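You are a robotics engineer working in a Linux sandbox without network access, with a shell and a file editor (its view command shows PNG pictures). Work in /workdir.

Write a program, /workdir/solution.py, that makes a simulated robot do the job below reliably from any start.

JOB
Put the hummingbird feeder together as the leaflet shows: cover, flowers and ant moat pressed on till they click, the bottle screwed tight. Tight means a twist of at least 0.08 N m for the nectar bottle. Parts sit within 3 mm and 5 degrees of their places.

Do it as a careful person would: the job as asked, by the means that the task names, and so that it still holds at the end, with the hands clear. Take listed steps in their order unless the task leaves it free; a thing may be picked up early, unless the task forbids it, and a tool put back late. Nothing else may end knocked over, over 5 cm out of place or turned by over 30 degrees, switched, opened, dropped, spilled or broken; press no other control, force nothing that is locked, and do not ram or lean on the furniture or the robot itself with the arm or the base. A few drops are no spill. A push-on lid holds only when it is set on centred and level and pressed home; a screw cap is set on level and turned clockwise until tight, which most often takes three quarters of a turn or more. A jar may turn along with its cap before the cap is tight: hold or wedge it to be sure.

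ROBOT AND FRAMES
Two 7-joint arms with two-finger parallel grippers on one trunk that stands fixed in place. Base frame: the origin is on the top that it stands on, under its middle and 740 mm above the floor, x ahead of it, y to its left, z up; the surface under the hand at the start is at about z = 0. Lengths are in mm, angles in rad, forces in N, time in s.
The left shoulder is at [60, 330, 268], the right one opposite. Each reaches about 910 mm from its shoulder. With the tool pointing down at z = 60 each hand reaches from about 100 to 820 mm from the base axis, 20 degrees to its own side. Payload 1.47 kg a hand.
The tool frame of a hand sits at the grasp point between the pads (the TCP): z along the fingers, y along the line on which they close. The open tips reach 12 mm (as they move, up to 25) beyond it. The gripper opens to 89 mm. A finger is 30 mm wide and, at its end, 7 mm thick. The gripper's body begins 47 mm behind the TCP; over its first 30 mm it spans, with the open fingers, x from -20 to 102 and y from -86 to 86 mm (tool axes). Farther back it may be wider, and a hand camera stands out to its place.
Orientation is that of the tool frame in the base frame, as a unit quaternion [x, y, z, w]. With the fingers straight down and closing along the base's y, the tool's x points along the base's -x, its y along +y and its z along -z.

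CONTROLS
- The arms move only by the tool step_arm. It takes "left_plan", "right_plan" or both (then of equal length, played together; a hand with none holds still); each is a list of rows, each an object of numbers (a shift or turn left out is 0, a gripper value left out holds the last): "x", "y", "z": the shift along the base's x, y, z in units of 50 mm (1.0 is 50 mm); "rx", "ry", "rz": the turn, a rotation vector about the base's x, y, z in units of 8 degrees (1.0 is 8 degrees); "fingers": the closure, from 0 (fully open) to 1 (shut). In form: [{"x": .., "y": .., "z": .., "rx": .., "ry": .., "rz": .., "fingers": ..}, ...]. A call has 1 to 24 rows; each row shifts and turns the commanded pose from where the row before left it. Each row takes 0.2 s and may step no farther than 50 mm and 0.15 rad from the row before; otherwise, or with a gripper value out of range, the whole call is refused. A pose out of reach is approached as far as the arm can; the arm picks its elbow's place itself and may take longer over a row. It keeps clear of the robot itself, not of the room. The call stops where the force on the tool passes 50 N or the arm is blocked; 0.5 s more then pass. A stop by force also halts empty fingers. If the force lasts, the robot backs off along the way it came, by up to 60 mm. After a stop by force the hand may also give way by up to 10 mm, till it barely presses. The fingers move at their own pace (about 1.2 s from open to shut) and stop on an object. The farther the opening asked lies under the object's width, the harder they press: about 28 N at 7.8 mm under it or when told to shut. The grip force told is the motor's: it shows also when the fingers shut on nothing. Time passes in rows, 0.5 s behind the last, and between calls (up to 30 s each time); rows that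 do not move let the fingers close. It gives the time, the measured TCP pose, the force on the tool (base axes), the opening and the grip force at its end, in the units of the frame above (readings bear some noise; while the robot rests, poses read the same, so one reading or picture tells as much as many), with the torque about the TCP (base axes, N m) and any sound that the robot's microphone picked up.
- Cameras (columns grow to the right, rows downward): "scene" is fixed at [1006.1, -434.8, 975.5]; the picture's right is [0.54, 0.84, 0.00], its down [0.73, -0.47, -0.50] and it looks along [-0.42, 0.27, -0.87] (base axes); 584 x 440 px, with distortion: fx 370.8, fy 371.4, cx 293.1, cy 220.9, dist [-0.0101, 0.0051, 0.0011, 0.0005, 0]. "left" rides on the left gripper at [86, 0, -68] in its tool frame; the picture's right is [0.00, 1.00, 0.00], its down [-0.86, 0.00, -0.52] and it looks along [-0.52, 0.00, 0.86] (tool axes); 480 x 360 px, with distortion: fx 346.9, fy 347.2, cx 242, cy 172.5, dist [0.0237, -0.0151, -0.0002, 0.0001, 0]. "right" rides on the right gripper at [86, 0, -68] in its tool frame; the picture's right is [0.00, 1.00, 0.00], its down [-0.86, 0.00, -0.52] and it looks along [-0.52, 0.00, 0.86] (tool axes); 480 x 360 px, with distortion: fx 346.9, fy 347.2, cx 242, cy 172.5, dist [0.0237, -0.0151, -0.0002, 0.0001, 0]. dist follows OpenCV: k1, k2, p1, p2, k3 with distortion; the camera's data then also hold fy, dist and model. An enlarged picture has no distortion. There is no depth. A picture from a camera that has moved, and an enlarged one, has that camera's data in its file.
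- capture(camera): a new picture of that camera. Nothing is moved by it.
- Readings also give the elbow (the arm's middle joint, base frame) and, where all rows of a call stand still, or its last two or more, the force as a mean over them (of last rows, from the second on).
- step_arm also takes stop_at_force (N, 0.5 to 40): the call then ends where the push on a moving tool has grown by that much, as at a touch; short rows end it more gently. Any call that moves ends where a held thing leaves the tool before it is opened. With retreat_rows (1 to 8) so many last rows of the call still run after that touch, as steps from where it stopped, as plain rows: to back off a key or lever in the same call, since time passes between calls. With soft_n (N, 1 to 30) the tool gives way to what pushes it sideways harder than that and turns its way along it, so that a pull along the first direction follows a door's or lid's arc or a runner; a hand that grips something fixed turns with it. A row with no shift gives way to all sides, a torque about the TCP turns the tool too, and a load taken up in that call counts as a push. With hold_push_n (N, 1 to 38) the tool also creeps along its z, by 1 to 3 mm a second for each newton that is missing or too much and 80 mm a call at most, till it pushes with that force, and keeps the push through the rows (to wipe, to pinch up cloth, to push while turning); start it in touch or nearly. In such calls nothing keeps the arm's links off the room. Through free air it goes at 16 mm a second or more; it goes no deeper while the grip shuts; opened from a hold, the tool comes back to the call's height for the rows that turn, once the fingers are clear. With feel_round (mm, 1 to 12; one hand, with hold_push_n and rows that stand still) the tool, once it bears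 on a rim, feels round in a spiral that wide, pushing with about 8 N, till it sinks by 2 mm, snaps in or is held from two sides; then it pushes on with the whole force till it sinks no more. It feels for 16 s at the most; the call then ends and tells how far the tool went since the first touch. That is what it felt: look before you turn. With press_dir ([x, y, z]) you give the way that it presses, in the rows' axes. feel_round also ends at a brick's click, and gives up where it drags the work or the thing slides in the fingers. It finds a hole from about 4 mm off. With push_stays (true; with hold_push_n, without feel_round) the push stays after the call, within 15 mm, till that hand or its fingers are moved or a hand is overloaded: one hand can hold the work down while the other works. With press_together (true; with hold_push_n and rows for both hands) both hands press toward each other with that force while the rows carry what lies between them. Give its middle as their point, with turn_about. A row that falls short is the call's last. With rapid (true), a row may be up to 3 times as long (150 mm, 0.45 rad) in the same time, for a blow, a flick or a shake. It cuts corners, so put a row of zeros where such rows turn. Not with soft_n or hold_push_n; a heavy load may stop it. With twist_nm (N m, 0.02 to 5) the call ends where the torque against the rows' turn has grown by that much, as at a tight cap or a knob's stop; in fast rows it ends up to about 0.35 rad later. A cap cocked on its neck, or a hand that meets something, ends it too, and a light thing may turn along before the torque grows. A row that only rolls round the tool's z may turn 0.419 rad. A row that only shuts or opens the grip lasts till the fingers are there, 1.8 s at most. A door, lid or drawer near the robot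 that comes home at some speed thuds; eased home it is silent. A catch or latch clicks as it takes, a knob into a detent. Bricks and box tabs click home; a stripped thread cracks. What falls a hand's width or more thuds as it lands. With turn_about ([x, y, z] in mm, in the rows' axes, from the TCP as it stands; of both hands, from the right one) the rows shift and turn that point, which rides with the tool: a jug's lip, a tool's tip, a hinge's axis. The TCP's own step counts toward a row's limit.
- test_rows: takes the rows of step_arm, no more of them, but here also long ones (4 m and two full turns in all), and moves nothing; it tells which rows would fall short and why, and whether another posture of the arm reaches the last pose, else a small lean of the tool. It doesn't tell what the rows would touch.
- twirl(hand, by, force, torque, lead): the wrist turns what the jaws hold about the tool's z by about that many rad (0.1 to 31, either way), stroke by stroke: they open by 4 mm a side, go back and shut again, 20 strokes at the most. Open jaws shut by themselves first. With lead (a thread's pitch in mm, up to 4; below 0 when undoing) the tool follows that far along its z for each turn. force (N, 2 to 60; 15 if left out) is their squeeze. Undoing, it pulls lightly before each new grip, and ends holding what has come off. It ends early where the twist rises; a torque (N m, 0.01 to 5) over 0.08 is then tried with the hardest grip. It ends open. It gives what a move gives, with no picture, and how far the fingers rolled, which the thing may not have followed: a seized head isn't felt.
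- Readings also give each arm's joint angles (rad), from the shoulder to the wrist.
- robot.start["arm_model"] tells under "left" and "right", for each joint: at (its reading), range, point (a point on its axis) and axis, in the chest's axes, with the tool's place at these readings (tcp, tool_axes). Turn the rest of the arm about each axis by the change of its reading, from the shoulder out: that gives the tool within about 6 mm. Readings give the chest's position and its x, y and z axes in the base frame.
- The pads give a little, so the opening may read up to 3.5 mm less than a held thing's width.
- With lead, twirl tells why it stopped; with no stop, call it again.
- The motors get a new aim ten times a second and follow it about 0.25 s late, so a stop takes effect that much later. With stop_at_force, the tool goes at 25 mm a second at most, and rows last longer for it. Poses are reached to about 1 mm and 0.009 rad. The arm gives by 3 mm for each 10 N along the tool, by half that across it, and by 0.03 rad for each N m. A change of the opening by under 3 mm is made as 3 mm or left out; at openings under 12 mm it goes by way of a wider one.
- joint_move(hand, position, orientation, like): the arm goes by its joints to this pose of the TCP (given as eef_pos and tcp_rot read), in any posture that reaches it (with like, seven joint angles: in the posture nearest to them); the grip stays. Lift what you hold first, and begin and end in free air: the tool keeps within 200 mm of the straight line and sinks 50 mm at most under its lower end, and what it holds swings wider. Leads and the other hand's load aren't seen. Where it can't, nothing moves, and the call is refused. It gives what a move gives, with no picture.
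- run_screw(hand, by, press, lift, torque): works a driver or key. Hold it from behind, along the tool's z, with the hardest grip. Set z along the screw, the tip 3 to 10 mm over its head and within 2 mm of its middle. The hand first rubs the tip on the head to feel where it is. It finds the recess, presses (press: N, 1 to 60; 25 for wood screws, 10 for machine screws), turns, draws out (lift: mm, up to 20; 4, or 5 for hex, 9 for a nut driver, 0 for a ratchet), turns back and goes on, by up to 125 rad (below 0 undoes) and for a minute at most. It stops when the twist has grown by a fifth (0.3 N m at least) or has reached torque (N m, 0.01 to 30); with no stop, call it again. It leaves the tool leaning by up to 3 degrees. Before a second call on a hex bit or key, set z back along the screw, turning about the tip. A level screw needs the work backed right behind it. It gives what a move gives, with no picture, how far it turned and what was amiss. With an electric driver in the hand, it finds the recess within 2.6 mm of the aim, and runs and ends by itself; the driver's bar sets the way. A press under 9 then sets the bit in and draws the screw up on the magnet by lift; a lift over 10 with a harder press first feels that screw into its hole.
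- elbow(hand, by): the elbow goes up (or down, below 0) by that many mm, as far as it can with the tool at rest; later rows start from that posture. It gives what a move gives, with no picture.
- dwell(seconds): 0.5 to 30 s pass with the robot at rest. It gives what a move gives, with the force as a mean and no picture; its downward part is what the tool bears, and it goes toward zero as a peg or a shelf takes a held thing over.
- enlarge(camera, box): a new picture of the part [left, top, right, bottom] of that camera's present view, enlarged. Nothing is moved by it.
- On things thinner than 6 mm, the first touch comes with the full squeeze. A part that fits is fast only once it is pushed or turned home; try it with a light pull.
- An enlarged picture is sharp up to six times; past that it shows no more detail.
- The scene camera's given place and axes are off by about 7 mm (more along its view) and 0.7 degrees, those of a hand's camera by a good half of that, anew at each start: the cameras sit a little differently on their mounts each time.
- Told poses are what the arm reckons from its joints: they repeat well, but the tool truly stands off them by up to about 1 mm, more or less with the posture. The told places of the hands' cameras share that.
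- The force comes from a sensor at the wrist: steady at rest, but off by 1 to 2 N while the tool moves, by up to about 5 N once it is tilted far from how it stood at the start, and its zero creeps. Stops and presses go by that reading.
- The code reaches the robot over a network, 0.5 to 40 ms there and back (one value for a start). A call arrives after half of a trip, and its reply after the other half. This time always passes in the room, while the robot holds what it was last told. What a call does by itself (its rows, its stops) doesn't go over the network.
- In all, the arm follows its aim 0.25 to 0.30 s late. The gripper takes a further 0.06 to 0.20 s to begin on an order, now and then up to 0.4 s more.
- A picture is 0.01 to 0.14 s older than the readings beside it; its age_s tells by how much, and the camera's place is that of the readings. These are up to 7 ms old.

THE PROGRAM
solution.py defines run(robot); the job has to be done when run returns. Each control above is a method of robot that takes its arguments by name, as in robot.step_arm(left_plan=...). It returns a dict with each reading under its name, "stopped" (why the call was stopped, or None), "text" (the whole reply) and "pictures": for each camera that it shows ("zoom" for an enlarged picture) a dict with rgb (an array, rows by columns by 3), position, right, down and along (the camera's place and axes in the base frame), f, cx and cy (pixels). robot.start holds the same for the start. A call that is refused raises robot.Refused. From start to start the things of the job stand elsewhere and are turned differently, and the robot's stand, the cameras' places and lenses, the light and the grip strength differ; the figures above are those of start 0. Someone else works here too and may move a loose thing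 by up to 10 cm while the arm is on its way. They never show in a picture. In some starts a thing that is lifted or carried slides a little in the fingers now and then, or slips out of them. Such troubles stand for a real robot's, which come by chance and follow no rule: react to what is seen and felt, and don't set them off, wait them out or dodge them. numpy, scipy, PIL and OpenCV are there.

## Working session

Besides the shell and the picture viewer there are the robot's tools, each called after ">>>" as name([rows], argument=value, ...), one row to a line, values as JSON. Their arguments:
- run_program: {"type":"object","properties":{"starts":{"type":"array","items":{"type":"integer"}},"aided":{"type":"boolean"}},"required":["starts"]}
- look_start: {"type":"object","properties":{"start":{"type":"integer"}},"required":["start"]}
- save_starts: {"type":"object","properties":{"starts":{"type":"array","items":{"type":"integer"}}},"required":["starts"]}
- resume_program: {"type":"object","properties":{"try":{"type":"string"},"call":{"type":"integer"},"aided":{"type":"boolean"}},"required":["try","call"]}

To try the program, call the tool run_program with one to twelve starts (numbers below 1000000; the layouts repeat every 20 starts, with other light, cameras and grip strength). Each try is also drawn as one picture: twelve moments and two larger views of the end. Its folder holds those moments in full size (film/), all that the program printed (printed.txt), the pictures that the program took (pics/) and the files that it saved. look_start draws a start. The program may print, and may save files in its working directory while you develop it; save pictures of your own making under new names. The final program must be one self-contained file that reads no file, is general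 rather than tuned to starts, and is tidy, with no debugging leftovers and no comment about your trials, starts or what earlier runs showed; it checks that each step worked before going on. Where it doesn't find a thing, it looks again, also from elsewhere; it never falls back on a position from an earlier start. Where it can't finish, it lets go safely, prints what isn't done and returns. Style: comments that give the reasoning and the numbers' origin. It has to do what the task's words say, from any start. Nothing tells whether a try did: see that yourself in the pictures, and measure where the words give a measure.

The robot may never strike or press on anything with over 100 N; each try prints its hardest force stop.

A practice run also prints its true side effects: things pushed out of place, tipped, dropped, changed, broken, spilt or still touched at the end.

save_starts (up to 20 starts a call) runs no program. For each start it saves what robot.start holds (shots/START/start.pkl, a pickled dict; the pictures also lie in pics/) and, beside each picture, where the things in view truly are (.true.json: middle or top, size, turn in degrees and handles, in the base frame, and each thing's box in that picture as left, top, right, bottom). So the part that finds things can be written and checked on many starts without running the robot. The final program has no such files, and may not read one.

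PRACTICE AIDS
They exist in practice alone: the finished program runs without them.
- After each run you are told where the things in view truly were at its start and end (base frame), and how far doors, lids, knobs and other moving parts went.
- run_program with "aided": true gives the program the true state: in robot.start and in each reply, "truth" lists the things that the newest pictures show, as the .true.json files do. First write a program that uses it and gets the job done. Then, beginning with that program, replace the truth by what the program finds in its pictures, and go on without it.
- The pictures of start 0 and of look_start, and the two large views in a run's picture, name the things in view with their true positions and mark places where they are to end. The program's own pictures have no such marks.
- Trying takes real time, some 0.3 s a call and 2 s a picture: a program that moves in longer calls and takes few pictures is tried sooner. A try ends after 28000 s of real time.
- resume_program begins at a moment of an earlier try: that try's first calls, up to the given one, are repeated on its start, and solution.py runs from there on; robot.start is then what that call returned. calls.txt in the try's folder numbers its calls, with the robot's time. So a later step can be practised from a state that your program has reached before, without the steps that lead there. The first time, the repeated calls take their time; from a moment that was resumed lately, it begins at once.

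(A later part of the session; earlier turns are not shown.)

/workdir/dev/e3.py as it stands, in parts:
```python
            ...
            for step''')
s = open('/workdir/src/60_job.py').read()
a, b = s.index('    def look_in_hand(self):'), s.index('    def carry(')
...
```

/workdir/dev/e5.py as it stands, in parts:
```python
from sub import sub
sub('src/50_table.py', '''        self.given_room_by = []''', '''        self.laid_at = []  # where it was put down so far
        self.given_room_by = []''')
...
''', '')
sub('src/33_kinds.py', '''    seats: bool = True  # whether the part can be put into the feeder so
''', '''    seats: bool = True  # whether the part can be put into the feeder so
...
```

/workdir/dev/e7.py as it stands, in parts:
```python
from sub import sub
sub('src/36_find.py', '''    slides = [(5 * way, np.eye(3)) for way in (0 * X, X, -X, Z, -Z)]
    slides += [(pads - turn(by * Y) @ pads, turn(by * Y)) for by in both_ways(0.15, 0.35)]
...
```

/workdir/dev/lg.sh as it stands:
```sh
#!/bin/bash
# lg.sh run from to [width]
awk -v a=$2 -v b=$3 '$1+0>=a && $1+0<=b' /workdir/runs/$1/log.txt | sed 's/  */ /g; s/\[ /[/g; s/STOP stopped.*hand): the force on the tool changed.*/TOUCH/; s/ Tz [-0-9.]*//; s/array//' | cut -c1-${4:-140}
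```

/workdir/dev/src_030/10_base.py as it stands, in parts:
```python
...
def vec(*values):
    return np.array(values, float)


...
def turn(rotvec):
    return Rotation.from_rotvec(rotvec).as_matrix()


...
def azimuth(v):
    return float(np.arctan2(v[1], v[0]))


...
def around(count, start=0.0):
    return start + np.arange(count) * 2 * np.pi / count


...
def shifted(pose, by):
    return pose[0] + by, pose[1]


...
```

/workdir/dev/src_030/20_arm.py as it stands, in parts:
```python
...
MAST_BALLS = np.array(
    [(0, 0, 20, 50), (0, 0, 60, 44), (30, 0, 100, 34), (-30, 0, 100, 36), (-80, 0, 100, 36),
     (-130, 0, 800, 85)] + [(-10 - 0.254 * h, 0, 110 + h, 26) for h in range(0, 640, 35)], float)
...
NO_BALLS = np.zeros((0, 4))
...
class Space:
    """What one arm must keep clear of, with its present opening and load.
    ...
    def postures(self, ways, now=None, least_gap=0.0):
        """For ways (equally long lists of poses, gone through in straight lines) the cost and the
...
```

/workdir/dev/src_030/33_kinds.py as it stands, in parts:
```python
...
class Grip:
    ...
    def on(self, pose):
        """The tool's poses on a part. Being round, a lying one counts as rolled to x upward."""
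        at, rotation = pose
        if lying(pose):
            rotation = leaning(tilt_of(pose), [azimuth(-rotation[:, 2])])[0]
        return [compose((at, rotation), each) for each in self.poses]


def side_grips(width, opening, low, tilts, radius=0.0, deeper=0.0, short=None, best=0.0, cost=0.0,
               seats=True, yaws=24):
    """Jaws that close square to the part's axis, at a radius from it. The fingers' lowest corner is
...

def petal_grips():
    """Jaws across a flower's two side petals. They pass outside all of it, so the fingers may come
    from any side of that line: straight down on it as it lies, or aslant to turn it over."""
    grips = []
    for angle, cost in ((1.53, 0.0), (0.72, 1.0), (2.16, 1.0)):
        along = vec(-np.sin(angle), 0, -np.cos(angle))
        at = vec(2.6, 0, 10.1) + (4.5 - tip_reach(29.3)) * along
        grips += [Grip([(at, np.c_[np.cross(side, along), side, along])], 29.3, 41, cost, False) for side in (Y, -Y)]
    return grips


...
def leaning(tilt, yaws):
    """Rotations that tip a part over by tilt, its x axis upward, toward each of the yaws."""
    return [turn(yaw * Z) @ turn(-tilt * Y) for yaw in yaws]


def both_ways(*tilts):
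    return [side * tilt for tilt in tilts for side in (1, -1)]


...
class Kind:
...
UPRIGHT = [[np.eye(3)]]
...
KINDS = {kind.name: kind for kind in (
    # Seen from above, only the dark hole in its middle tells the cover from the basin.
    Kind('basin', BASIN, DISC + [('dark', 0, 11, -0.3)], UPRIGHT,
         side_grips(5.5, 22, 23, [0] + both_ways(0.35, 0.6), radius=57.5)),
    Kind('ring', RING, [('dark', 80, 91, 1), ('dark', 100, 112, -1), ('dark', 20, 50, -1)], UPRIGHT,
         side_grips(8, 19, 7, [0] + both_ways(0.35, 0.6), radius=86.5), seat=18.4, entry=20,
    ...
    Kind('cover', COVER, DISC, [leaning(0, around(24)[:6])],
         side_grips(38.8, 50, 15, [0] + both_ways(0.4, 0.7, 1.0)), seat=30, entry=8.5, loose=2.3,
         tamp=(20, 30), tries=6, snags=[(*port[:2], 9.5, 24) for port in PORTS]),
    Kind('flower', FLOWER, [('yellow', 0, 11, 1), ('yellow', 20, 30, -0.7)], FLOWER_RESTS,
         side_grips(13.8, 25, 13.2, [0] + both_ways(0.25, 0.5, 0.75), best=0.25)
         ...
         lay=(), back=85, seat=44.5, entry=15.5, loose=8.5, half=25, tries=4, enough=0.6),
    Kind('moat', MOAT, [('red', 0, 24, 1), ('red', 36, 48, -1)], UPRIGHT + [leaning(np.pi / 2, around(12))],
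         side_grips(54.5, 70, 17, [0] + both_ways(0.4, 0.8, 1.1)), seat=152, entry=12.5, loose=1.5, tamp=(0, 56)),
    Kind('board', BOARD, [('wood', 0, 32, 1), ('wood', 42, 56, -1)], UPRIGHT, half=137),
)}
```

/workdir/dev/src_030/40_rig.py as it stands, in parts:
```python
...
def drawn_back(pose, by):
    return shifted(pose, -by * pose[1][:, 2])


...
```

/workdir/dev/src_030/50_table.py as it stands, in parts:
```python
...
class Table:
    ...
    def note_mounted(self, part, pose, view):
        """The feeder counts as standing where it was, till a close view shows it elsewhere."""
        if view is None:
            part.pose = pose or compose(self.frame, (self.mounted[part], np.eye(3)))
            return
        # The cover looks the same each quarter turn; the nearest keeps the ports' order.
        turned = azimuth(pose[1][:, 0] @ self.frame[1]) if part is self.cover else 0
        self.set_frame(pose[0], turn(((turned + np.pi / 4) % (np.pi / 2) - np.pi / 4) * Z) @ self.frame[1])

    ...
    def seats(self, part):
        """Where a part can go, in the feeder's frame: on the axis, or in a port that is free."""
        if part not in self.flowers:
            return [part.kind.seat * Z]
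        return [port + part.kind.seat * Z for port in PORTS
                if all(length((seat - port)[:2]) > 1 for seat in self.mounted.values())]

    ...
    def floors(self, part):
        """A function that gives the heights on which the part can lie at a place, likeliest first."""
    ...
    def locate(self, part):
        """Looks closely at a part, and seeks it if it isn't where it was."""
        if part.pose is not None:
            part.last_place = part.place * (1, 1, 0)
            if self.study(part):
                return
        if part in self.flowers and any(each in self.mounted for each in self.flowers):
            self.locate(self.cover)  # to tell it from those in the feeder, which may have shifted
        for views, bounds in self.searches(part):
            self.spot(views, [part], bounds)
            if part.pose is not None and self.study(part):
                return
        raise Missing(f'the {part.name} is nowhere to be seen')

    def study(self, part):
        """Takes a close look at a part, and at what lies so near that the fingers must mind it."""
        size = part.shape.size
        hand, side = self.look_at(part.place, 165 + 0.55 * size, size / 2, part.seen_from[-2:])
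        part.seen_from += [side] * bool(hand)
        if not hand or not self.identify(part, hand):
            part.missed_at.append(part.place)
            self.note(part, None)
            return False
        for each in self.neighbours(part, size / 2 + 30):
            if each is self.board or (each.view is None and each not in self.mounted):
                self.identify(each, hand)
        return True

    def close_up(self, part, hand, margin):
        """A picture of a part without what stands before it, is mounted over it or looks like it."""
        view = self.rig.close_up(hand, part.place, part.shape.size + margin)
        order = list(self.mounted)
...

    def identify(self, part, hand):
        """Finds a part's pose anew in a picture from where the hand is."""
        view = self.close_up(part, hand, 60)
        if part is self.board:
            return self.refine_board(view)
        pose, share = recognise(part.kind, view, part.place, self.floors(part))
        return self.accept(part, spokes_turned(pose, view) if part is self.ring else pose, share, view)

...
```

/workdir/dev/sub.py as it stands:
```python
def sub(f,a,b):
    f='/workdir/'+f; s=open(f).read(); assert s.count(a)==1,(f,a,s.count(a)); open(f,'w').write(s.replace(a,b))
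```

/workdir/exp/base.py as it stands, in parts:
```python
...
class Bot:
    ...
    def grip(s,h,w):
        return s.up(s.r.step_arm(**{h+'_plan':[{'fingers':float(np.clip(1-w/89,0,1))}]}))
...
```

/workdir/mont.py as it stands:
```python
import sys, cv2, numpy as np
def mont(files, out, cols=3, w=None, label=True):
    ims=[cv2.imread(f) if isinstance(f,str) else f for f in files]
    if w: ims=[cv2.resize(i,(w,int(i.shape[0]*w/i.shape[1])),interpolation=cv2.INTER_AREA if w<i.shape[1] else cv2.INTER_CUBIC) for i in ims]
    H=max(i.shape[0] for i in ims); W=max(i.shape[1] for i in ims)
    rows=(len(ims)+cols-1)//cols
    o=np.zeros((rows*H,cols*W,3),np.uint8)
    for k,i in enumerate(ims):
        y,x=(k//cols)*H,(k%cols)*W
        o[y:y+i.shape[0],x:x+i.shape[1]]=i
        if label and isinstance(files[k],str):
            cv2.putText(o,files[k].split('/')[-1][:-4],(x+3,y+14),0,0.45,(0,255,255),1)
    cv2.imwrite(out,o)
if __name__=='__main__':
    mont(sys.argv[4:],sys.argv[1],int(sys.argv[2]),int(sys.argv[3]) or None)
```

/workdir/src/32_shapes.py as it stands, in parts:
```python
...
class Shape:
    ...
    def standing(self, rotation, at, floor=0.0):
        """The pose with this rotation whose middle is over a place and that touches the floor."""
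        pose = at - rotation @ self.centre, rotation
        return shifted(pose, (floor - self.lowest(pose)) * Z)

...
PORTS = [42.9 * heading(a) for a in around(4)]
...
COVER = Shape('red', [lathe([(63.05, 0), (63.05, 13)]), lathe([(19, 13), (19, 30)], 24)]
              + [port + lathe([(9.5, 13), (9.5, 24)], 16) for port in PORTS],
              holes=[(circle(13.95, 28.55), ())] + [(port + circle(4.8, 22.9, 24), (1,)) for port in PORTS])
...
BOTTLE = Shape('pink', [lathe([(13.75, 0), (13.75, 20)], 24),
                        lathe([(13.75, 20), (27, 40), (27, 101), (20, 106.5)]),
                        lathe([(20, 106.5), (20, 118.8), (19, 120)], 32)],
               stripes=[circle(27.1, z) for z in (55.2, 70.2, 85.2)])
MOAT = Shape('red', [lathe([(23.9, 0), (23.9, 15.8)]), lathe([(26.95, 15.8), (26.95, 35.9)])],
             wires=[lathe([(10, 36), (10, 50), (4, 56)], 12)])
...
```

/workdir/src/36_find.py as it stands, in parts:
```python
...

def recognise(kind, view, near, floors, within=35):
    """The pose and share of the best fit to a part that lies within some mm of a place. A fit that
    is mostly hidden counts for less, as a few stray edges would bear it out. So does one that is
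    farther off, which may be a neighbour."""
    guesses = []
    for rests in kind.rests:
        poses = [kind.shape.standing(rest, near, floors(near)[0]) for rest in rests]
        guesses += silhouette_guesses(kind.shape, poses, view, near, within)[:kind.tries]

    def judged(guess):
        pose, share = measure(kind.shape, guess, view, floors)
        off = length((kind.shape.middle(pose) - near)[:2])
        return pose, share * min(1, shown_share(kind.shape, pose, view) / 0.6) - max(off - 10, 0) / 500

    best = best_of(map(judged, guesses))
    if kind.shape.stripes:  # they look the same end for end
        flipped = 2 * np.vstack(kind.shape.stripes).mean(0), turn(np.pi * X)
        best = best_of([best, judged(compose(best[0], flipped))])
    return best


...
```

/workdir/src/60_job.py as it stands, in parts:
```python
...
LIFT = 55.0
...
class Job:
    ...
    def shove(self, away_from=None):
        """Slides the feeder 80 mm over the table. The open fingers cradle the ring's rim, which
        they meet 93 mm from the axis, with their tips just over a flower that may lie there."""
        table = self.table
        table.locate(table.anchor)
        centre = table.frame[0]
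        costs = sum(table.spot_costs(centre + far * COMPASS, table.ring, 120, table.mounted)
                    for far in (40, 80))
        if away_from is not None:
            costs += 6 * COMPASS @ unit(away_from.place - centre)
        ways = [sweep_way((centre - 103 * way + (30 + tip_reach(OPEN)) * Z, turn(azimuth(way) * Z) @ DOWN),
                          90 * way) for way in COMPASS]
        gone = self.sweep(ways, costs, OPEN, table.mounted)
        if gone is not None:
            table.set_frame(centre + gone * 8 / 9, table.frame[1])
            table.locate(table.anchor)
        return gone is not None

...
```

```bash
cd /workdir && cat > dev/e9.py <<'E'
from sub import sub
import re
s=open('/workdir/src/60_job.py').read(); print(s.count('table.locate(table.anchor)')); open('/workdir/src/60_job.py','w').write(s.replace('table.locate(table.anchor)','table.locate_feeder()'))
sub('src/50_table.py', '''        """Looks closely at a part, and seeks it if it isn't where it was."""
        if part.pose is not None:
            part.last_place = part.place * (1, 1, 0)
            if self.study(part):
                return
        if part in self.flowers and any(each in self.mounted for each in self.flowers):
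            self.locate(self.cover)  # to tell it from those in the feeder, which may have shifted
''', '''        """Looks closely at a part, and seeks it if it isn't where it was."""
        if part.pose is not None:
            part.last_place = part.place * (1, 1, 0)
            if self.study(part):
                return
        if part in self.flowers and any(each in self.mounted for each in self.flowers):
            self.locate_feeder()  # to tell it from those in the feeder, which may have shifted
''')
sub('src/50_table.py', '''    def study(self, part):
''', '''    def locate_feeder(self):
        self.locate(self.ring if self.ring in self.mounted else self.basin)

    def study(self, part):
''')
sub('src/50_table.py', '''                self.identify(each, hand)
        return True
''', '''                self.identify(each, hand)
        # In the feeder the cover's outline merges with the basin's, so the ring has to lead to it.
        if part is self.ring and self.cover in self.mounted:
            self.identify(self.cover, hand, 2)
        return True
''')
sub('src/50_table.py', '''    def identify(self, part, hand):
        """Finds a part's pose anew in a picture from where the hand is."""''', '''    def identify(self, part, hand, within=35):
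        """Finds a part anew, within some mm of its place, in a picture from where the hand is."""''')
sub('src/50_table.py', "recognise(part.kind, view, part.place, self.floors(part))", "recognise(part.kind, view, part.place, self.floors(part), within)")
sub('src/36_find.py', "def recognise(kind, view, near, floors, within=35):", "def recognise(kind, view, near, floors, within):")
sub('src/50_table.py', '''        # The cover looks the same each quarter turn; the nearest keeps the ports' order.
        turned = azimuth(pose[1][:, 0] @ self.frame[1]) if part is self.cover else 0
''', '''        # Only free ports show how it is turned. Of four like turns, the nearest keeps their order.
        telling = part is self.cover and self.seats(self.flowers[0])
        turned = azimuth(pose[1][:, 0] @ self.frame[1]) if telling else 0
''')
sub('src/33_kinds.py', '''    Kind('moat', MOAT, [('red', 0, 24, 1), ('red', 36, 48, -1)], UPRIGHT + [leaning(np.pi / 2, around(12))],
         side_grips(54.5, 70, 17, [0] + both_ways(0.4, 0.8, 1.1)), seat=152, entry=12.5, loose=1.5, tamp=(0, 56)),
''', '''    # From far under a held moat the camera would not see the feeder.
    Kind('moat', MOAT, [('red', 0, 24, 1), ('red', 36, 48, -1)], UPRIGHT + [leaning(np.pi / 2, around(12))],
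         side_grips(54.5, 70, 17, (0, -0.4, 0.4, -0.8, -1.1), best=-0.1)
         + side_grips(54.5, 70, 17, (0.8, 1.1), seats=False),
         seat=152, entry=12.5, loose=1.5, tamp=(0, 56)),
''')
E
PYTHONPATH=dev python3 dev/e9.py; cd dev; cat > t_far.py <<'E'
from vw import *
from S import *
free=np.array([(0,0,125),(480,0,250),(60,330,190),(60,-330,190),(1000,-330,300),(400,-300,200)],float)
def reach(grip,shape,poses,snags):
    out=[]
    for pose0 in poses:
        best=0
        for D in range(760,1000,5):
            pose=(pose0[0]+vec(60+D,-330,0),pose0[1])
            cols=np.reshape([(*(pose[0]+pose[1]@(x,y,0))[:2],r,top) for x,y,r,top in snags],(-1,4))
            sp=Space('right',grip.opening,cols,MAST_BALLS,free,NO_BALLS,[])
            ways=[[drawn_back(g,55),g,shifted(g,LIFT*Z)] for g in grip.on(pose)]
            if np.isfinite(sp.postures(ways,least_gap=.5)[0]).any(): best=D
            elif best: break
        out.append(best)
    return out
K=KINDS['cover']; P=[(np.zeros(3),turn(a*Z)) for a in (0,.4,.785)]
for t in (-1,-1.15,-1.25,-1.35):
    print('boss',t,reach(side_grips(38.8,50,15,[t])[0],COVER,P,K.snags))
for t in (-.9,-1,-1.1,-1.2,-1.3,-1.4):
  for short in (None,):
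    g=side_grips(19,30,14.5,[t],short=short)[0]; g=replace(g,poses=[shifted(p,port) for port in PORTS for p in g.poses])
    print('port',t,short,reach(g,COVER,P,[(0,0,19,30)]))
K=KINDS['bottle']; P=[BOTTLE.standing(r,np.zeros(3)) for r in leaning(np.pi/2,(0,.8,1.57,2.4,3.14))]
print('bottle',np.max([reach(g,BOTTLE,P,[]) for g in K.grips],0))
E
OMP_NUM_THREADS=1 python3 t_far.py
```

```text
4
boss -1 [875, 870, 875]
boss -1.15 [875, 875, 875]
boss -1.25 [865, 875, 835]
boss -1.35 [865, 875, 835]
port -0.9 None [915, 905, 900]
port -1 None [920, 910, 900]
port -1.1 None [920, 915, 905]
port -1.2 None [920, 915, 905]
port -1.3 None [920, 915, 910]
port -1.4 None [925, 920, 910]
bottle [905 845 865 890 925]
```

```bash
cd /workdir && cat > dev/e10.py <<'E'
from sub import sub
sub('src/33_kinds.py', '''def petal_grips():''', '''def port_grips():
    """Jaws on one of the cover's ports, which reach it 40 mm farther off than those on its boss."""
    grip, = side_grips(19, 30, 14.5, [-1.1], cost=4, seats=False)
    return [replace(grip, poses=[shifted(pose, port) for port in PORTS for pose in grip.poses])]


def petal_grips():''')
sub('src/33_kinds.py', '''         side_grips(38.8, 50, 15, [0] + both_ways(0.4, 0.7, 1.0)), seat=30, entry=8.5, loose=2.3,
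         tamp=(20, 30), tries=6, snags=[(*port[:2], 9.5, 24) for port in PORTS]),
''', '''         side_grips(38.8, 50, 15, (0, 0.4, -0.4, -0.7, -1.0)) + port_grips(),
         seat=30, entry=8.5, loose=2.3, tamp=(20, 30), tries=6,
         snags=[(0, 0, 19, 30)] + [(*port[:2], 9.5, 24) for port in PORTS]),
''')
E
PYTHONPATH=dev python3 dev/e10.py; grep -n "PLAN moat" runs/030_start41/log.txt; dev/lg.sh 030_start41 405 480 150
```

```text
305:400.4 PLAN moat ('left', 'grip 0', array([ 456.3, -139.1,  152. ]), 0.0, True) cpu 0.1
406.9 #320 feel<pick<bring l [138.8 68.1 38.4] tilt 0 F [0.2 0.2 -0.4] w 71.5 q7 0.15 
408.8 #321 fingers<pick<bring l [138.8 68.1 38.4] tilt 0 F [0.1 0.1 -0.1] w 55.2 q7 0.15 
409.9 #322 line<lift<pick l [138.4 68.4 93.8] tilt 0 F [0.3 0.1 -1. ] w 55.2 q7 0.16 
409.9 HAND moat v93 d [-2.3 -0.1 0.6] [0.1 0.2 0. ] share 0.93 err [0.3 -1. -0.3] tilt 0 
412.8 #324 joint_move<leg<reach l [457.3 -142.5 268.2] tilt 0 F [0. 0.4 -1.2] w 55.2 q7 0.30 
413.9 #325 joint_move<leg<reach l [457.8 -142.5 228.3] tilt 0 F [0.2 0.6 -0.8] w 55.2 q7 0.30 
413.9 HAND moat v94 d [-2.3 -0.1 0.6] [0.1 0.3 -0. ] share 0.92 err [-0.1 -0.8 -0.1] tilt 0 
413.9 SEE follow cover v95 [460.1 -147.2 45.2] tilt 0.0 low 30.2 share 0.93 err [2.1 -3.2 0.2] tilt 0 
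413.9 SEE follow bottle v96 [459.5 -146.8 104.5] tilt 0.1 low 44.5 share 0.90 err [1.5 -2.8 -0.5] tilt 0 
415.3 dwell [0.5, 0.4, -0.8] [-0.2, -0.2, 0.1]
416.5 #330 feel<lower<insert l [460.7 -150.3 216.1] tilt 0 F [0. 0.6 -0.6] w 55.2 q7 0.30 
417.3 #331 feel<lower<insert l [461.1 -150.1 208.6] tilt 1 F [0.3 0. -0.2] w 55.2 q7 0.30 
418.5 #332 feel<lower<insert l [461.1 -150.5 202.4] tilt 1 F [0.5 0.2 -0.6] w 55.2 q7 0.30 TOUCH
419.3 #333 line<lower<insert l [460.9 -150.4 210.3] tilt 1 F [0.4 0.6 -0.3] w 55.2 q7 0.30 
420.4 dwell [0.3, 0.6, -0.8] [-0.1, -0.3, 0.1]
421.3 #335 line<lower<insert l [460.6 -149.9 229.3] tilt 0 F [0.4 0.7 -0.5] w 55.2 q7 0.30 
421.3 HAND moat v97 d [-2.3 -0. 0.5] [0. -0.2 0. ] share 0.92 err [0.5 -0.4 -0.3] tilt 1 
421.3 SEE follow cover v98 [460.1 -147.2 45.1] tilt 0.0 low 30.1 share 0.91 err [2.1 -3.2 0.1] tilt 0 
421.3 SEE follow bottle v99 [459.5 -146.6 104.5] tilt 0.1 low 44.5 share 0.82 err [1.5 -2.6 -0.5] tilt 0 
422.7 dwell [0.4, 0.5, -0.5] [-0.2, -0.4, 0.1]
423.9 #340 feel<lower<insert l [461.5 -149.3 216.6] tilt 0 F [0.2 0.4 -0.8] w 55.2 q7 0.30 
424.8 #341 feel<lower<insert l [460.2 -149.9 207.7] tilt 0 F [0.3 0.7 -0.6] w 55.2 q7 0.30 
426.0 #342 feel<lower<insert l [460.3 -149.5 201.4] tilt 0 F [0.1 0.7 -1. ] w 55.2 q7 0.30 TOUCH
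426.9 #343 line<lower<insert l [460.7 -150.1 210. ] tilt 0 F [0.4 0.4 -0.6] w 55.2 q7 0.30 
428.0 dwell [0.5, 0.4, -0.5] [-0.2, -0.3, 0.1]
428.8 #345 line<lower<insert l [460. -149.6 228.6] tilt 0 F [-0.1 0.4 -0.8] w 55.2 q7 0.29 
428.8 HAND moat v100 d [-2.2 -0. 0.4] [0.1 -0.4 -0. ] share 0.94 err [0.3 -0.4 -0.6] tilt 1 
428.8 SEE follow cover v101 [460.6 -147.8 45.2] tilt 0.0 low 30.2 share 0.92 err [1.6 -2.8 0.2] tilt 0 
428.8 SEE follow bottle v102 [460.2 -147.2 104.5] tilt 0.1 low 44.5 share 0.87 err [1.2 -2.2 -0.5] tilt 0 
430.1 dwell [0.2, 0.6, -0.6] [0.1, -0.2, 0.3]
431.2 #350 feel<lower<insert l [464.8 -150.2 215.8] tilt 0 F [0.3 0.5 -0.4] w 55.2 q7 0.30 
432.1 #351 feel<lower<insert l [463.5 -150.4 209.1] tilt 1 F [0.1 0.2 -0.5] w 55.2 q7 0.30 
433.2 #352 feel<lower<insert l [463.8 -150.8 202.9] tilt 1 F [0. 0.6 0.1] w 55.2 q7 0.30 TOUCH
434.0 #353 line<lower<insert l [464.2 -150.7 210.4] tilt 1 F [0.7 0.5 -0.9] w 55.2 q7 0.30 
435.1 dwell [0.3, 0.7, -0.8] [0.3, -0.2, 0.3]
436.7 #355 line<lower<insert l [464. -150.3 226.7] tilt 0 F [0.2 0.3 -0.3] w 55.2 q7 0.30 
436.7 HAND moat v103 d [-2.2 -0. 0.4] [0.1 -0.7 -0. ] share 0.97 err [0.2 -0.9 -0.5] tilt 1 
436.7 SEE follow cover v104 [460.6 -147.6 45.2] tilt 0.0 low 30.2 share 0.95 err [1.6 -2.6 0.2] tilt 0 
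436.7 SEE follow bottle v105 [459.9 -147. 104.6] tilt 0.1 low 44.5 share 0.81 err [0.9 -2. -0.4] tilt 0 
438.0 dwell [0.3, 0.4, -0.3] [0.1, -0.2, 0.0]
439.9 #360 feel<lower<insert l [459.2 -149.5 217.5] tilt 1 F [0.4 0.4 -0.6] w 55.2 q7 0.29 
440.8 #361 feel<lower<insert l [458.6 -150.8 208.3] tilt 1 F [0.1 0.8 -0.6] w 55.2 q7 0.29 
442.1 #362 feel<lower<insert l [459.3 -151.4 202.8] tilt 0 F [0.3 0.3 -0.3] w 55.2 q7 0.29 TOUCH
442.8 #363 line<lower<insert l [458.6 -150.6 210.8] tilt 1 F [0.2 0.4 -0.6] w 55.2 q7 0.29 
443.9 dwell [0.1, 0.3, -0.6] [0.2, 0.0, 0.0]
444.8 #365 line<lower<insert l [458.7 -150.9 228. ] tilt 1 F [0. 0.4 -0.7] w 55.2 q7 0.29 
444.8 HAND moat v106 d [-2.3 -0. 0.3] [0.1 -0.7 -0. ] share 0.97 err [0. -0.6 -0.2] tilt 1 
444.8 SEE follow cover v107 [460.8 -147.8 45.2] tilt 0.0 low 30.1 share 0.93 err [1.8 -2.8 0.2] tilt 0 
444.8 SEE follow bottle v108 [460.3 -147.4 104.5] tilt 0.1 low 44.5 share 0.85 err [1.3 -2.4 -0.5] tilt 0 
446.1 dwell [0.0, 0.5, -1.0] [0.1, -0.1, 0.4]
447.2 #370 feel<lower<insert l [461.7 -147.7 216. ] tilt 1 F [0.1 0.9 -0.9] w 55.2 q7 0.30 
448.2 #371 feel<lower<insert l [461. -148.3 209.1] tilt 1 F [0. 0.3 -0.7] w 55.2 q7 0.30 
449.8 #372 feel<lower<insert l [462.1 -147.9 192.8] tilt 0 F [-0.2 0.8 0.6] w 55.2 q7 0.29 TOUCH
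450.6 #373 line<shift<press l [462.2 -148.1 192.7] tilt 1 F [-0.2 1.3 3.1] w 55.2 q7 0.29 
451.4 #374 line<shift<press l [462.5 -148.2 192.6] tilt 1 F [-1.3 1.7 6.8] w 55.2 q7 0.29 
452.2 #375 line<shift<press l [462.3 -148.1 192.4] tilt 1 F [-0.8 1.3 10.1] w 55.2 q7 0.29 
453.0 #376 line<shift<press l [462.6 -148.2 192.2] tilt 1 F [-0.8 2.6 14. ] w 55.2 q7 0.29 
453.8 #377 line<shift<press l [462.4 -148. 192.1] tilt 1 F [-1.1 1.9 17.5] w 55.2 q7 0.29 
454.6 #378 line<shift<press l [462.4 -147.9 192.1] tilt 1 F [-1. 1.2 19.8] w 55.2 q7 0.29 
455.5 #379 line<shift<press l [462.1 -147.6 190.8] tilt 2 F [-0.3 1.1 21.9] w 54.8 q7 0.29 
456.3 #380 line<shift<press l [461.5 -146.7 183.5] tilt 1 F [0.5 0. 16.9] w 54.0 q7 0.30 
457.1 #381 line<shift<press l [461.3 -146.5 183.9] tilt 1 F [0.5 0.4 1.9] w 54.0 q7 0.30 
458.3 #382 fingers<release<click_in l [461.5 -146.6 183.1] tilt 0 F [0.2 0.3 -0.3] w 70.0 q7 0.30 
459.3 #383 line<release<click_in l [460.2 -145.5 238.9] tilt 0 F [0. 0.8 -1. ] w 70.0 q7 0.29 
461.1 #384 fingers<come_above<tamp l [460.6 -146. 238.9] tilt 0 F [0.3 0.2 -0.8] w 0.0 q7 0.29 
462.1 #385 joint_move<leg<reach l [460.5 -148. 268.8] tilt 0 F [0.2 0.2 -0.2] w 0.0 q7 0.17 
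462.1 SEE follow cover v109 [462.7 -146.7 45.3] tilt 0.0 low 30.2 share 0.98 err [2.7 -2.7 0.3] tilt 0 
462.1 SEE follow bottle v110 [462.2 -146.4 104.5] tilt 0.0 low 44.5 share 0.87 err [2.2 -2.4 -0.5] tilt 0 
463.0 #388 line<come_above<tamp l [462.3 -146. 258.9] tilt 0 F [0.3 0.3 -0.6] w 0.0 q7 0.17 
464.1 dwell [0.2, 0.0, -0.5] [0.0, 0.1, 0.2]
466.0 #390 feel<tamp<click_in l [462.7 -146.7 233.6] tilt 0 F [0.2 0.9 0.1] w 0.0 q7 0.17 TOUCH
466.8 #391 line<shift<press l [462.8 -147. 233.4] tilt 0 F [-0.1 1.1 3.2] w 0.0 q7 0.17 
467.6 #392 line<shift<press l [463. -146.9 233.2] tilt 0 F [-0.6 1. 7. ] w 0.0 q7 0.17 
468.4 #393 line<shift<press l [462.6 -146.5 233.1] tilt 0 F [0. 0.7 10.3] w 0.0 q7 0.17 
469.2 #394 line<shift<press l [462.8 -146.7 232.9] tilt 1 F [-0.5 1.3 13.8] w 0.0 q7 0.17 
469.9 #395 line<shift<press l [462.9 -146.5 232.8] tilt 1 F [-0.5 0.8 16.1] w 0.0 q7 0.17 
470.7 #396 line<shift<press l [463.1 -146.7 232.7] tilt 1 F [-1.3 1.3 19.9] w 0.0 q7 0.17 
471.5 #397 line<shift<press l [462.8 -146.5 232.7] tilt 1 F [-0.5 0.7 22.9] w 0.0 q7 0.17 
472.3 #398 line<shift<press l [462.6 -146.7 232.6] tilt 1 F [-0.1 1. 26. ] w 0.0 q7 0.17 
473.1 #399 line<shift<press l [462.9 -146.7 232.5] tilt 2 F [-0.7 1. 29.7] w 0.0 q7 0.17 
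473.9 #400 line<shift<press l [462.6 -146.1 231.5] tilt 2 F [-0.9 1. 32.5] w 0.0 q7 0.17 heard: snap
474.7 #401 line<shift<press l [462.5 -146.4 232.1] tilt 0 F [0.7 -0.6 2.1] w 0.0 q7 0.17 
475.6 #402 line<shift<tamp l [462.5 -145.8 265.8] tilt 0 F [0. 0.5 -0.5] w 0.0 q7 0.17 
477.2 #403 joint_move<leg<leg l [497.9 236.5 465.1] tilt 0 F [0.3 0.5 -0.4] w 0.0 q7 0.31 
478.7 #404 joint_move<leg<leg l [248.6 421.5 558.2] tilt 0 F [-0.1 0.2 -0.2] w 0.0 q7 0.44 
478.7 PRINT The feeder is assembled.
478.7 END cpu 37 MB 289
```

```bash
cd /workdir && grep -H "SEE follow.*LOW" runs/027_*/log.txt runs/030_*/log.txt | sed 's/runs.//; s/.log.txt//; s/  */ /g' | cut -c1-150; python3 mont.py v/a.png 4 400 $(grep -H "SEE follow.*LOW" runs/027_*/log.txt runs/030_*/log.txt | sed -E 's/(.*)log.txt:.*follow ([a-z]+) v([0-9]+).*/\1 \2 \3/' | awk '{printf "%sov/%03d_follow_%s.jpg\n",$1,$3,$2}')
```

```text
027_start20: 83.5 SEE follow ring v33 [ 432.8 -123.3 27.5] tilt 0.0 low 18.4 share 0.00 err [ 0.8 -0.3 -0.5] tilt 0 LOW
027_start30:230.6 SEE follow cover v62 [416.1 231.7 45. ] tilt 0.0 low 30.0 share 0.00 err [ 1.1 0.7 -0. ] tilt 0 LOW
027_start33:270.0 SEE follow cover v69 [326.9 224.6 45. ] tilt 0.0 low 30.0 share 0.39 err [-0.1 -0.4 0. ] tilt 0 LOW
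027_start38:269.3 SEE follow cover v63 [498.8 -65.8 45. ] tilt 0.0 low 30.0 share 0.52 err [-7.2 4.2 0. ] tilt 0 LOW
027_start39:143.3 SEE follow ring v40 [324.6 196.2 27.4] tilt 0.0 low 18.3 share 0.40 err [-0.4 1.2 -0.6] tilt 0 LOW
027_start39:361.1 SEE follow cover v80 [327.4 195.5 45. ] tilt 0.0 low 30.0 share 0.52 err [-0.6 1.5 -0. ] tilt 0 LOW
030_start32:299.0 SEE follow cover v71 [ 323.4 -230. 45. ] tilt 0.0 low 30.0 share 0.00 err [-0.6 -0. -0. ] tilt 0 LOW
030_start32:412.4 SEE follow cover v81 [ 324.1 -229. 45. ] tilt 0.0 low 30.0 share 0.00 err [ 0.1 7. -0. ] tilt 0 LOW
030_start42: 77.5 SEE follow basin v31 [219. -59.2 19.2] tilt 0.0 low 0.0 share 0.12 err [102. 98.8 -0.8] tilt 0 LOW
030_start42:169.4 SEE follow ring v51 [ 124. -159. 27.4] tilt 0.0 low 18.3 share 0.48 err [-1. -2. -0.6] tilt 0 LOW
030_start42:345.4 SEE follow cover v81 [ 128.7 -159. 45. ] tilt 0.0 low 30.0 share 0.00 err [-1.3 3. -0. ] tilt 0 LOW
030_start42:378.3 SEE follow cover v85 [ 131.4 -162.4 45. ] tilt 0.0 low 30.0 share 0.00 err [ 1.4 -0.4 -0. ] tilt 0 LOW
030_start44:271.3 SEE follow cover v69 [382.8 163.3 45. ] tilt 0.0 low 30.0 share 0.44 err [-0.2 -1.7 0. ] tilt 0 LOW
030_start45:101.9 SEE follow ring v37 [203.8 147.8 27.6] tilt 0.0 low 18.5 share 0.36 err [-2.2 -1.2 -0.4] tilt 0 LOW
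030_start49:285.1 SEE follow cover v72 [ 421.6 -140. 45. ] tilt 0.0 low 30.0 share 0.32 err [-0.4 1. -0. ] tilt 0 LOW
030_start52:295.3 SEE follow cover v71 [ 381.7 -211.6 45. ] tilt 0.0 low 30.0 share 0.51 err [-2.3 1.4 -0. ] tilt 0 LOW
030_start56:109.2 SEE follow ring v38 [383.7 74. 27.4] tilt 0.0 low 18.3 share 0.54 err [-0.3 -2. -0.6] tilt 0 LOW
```

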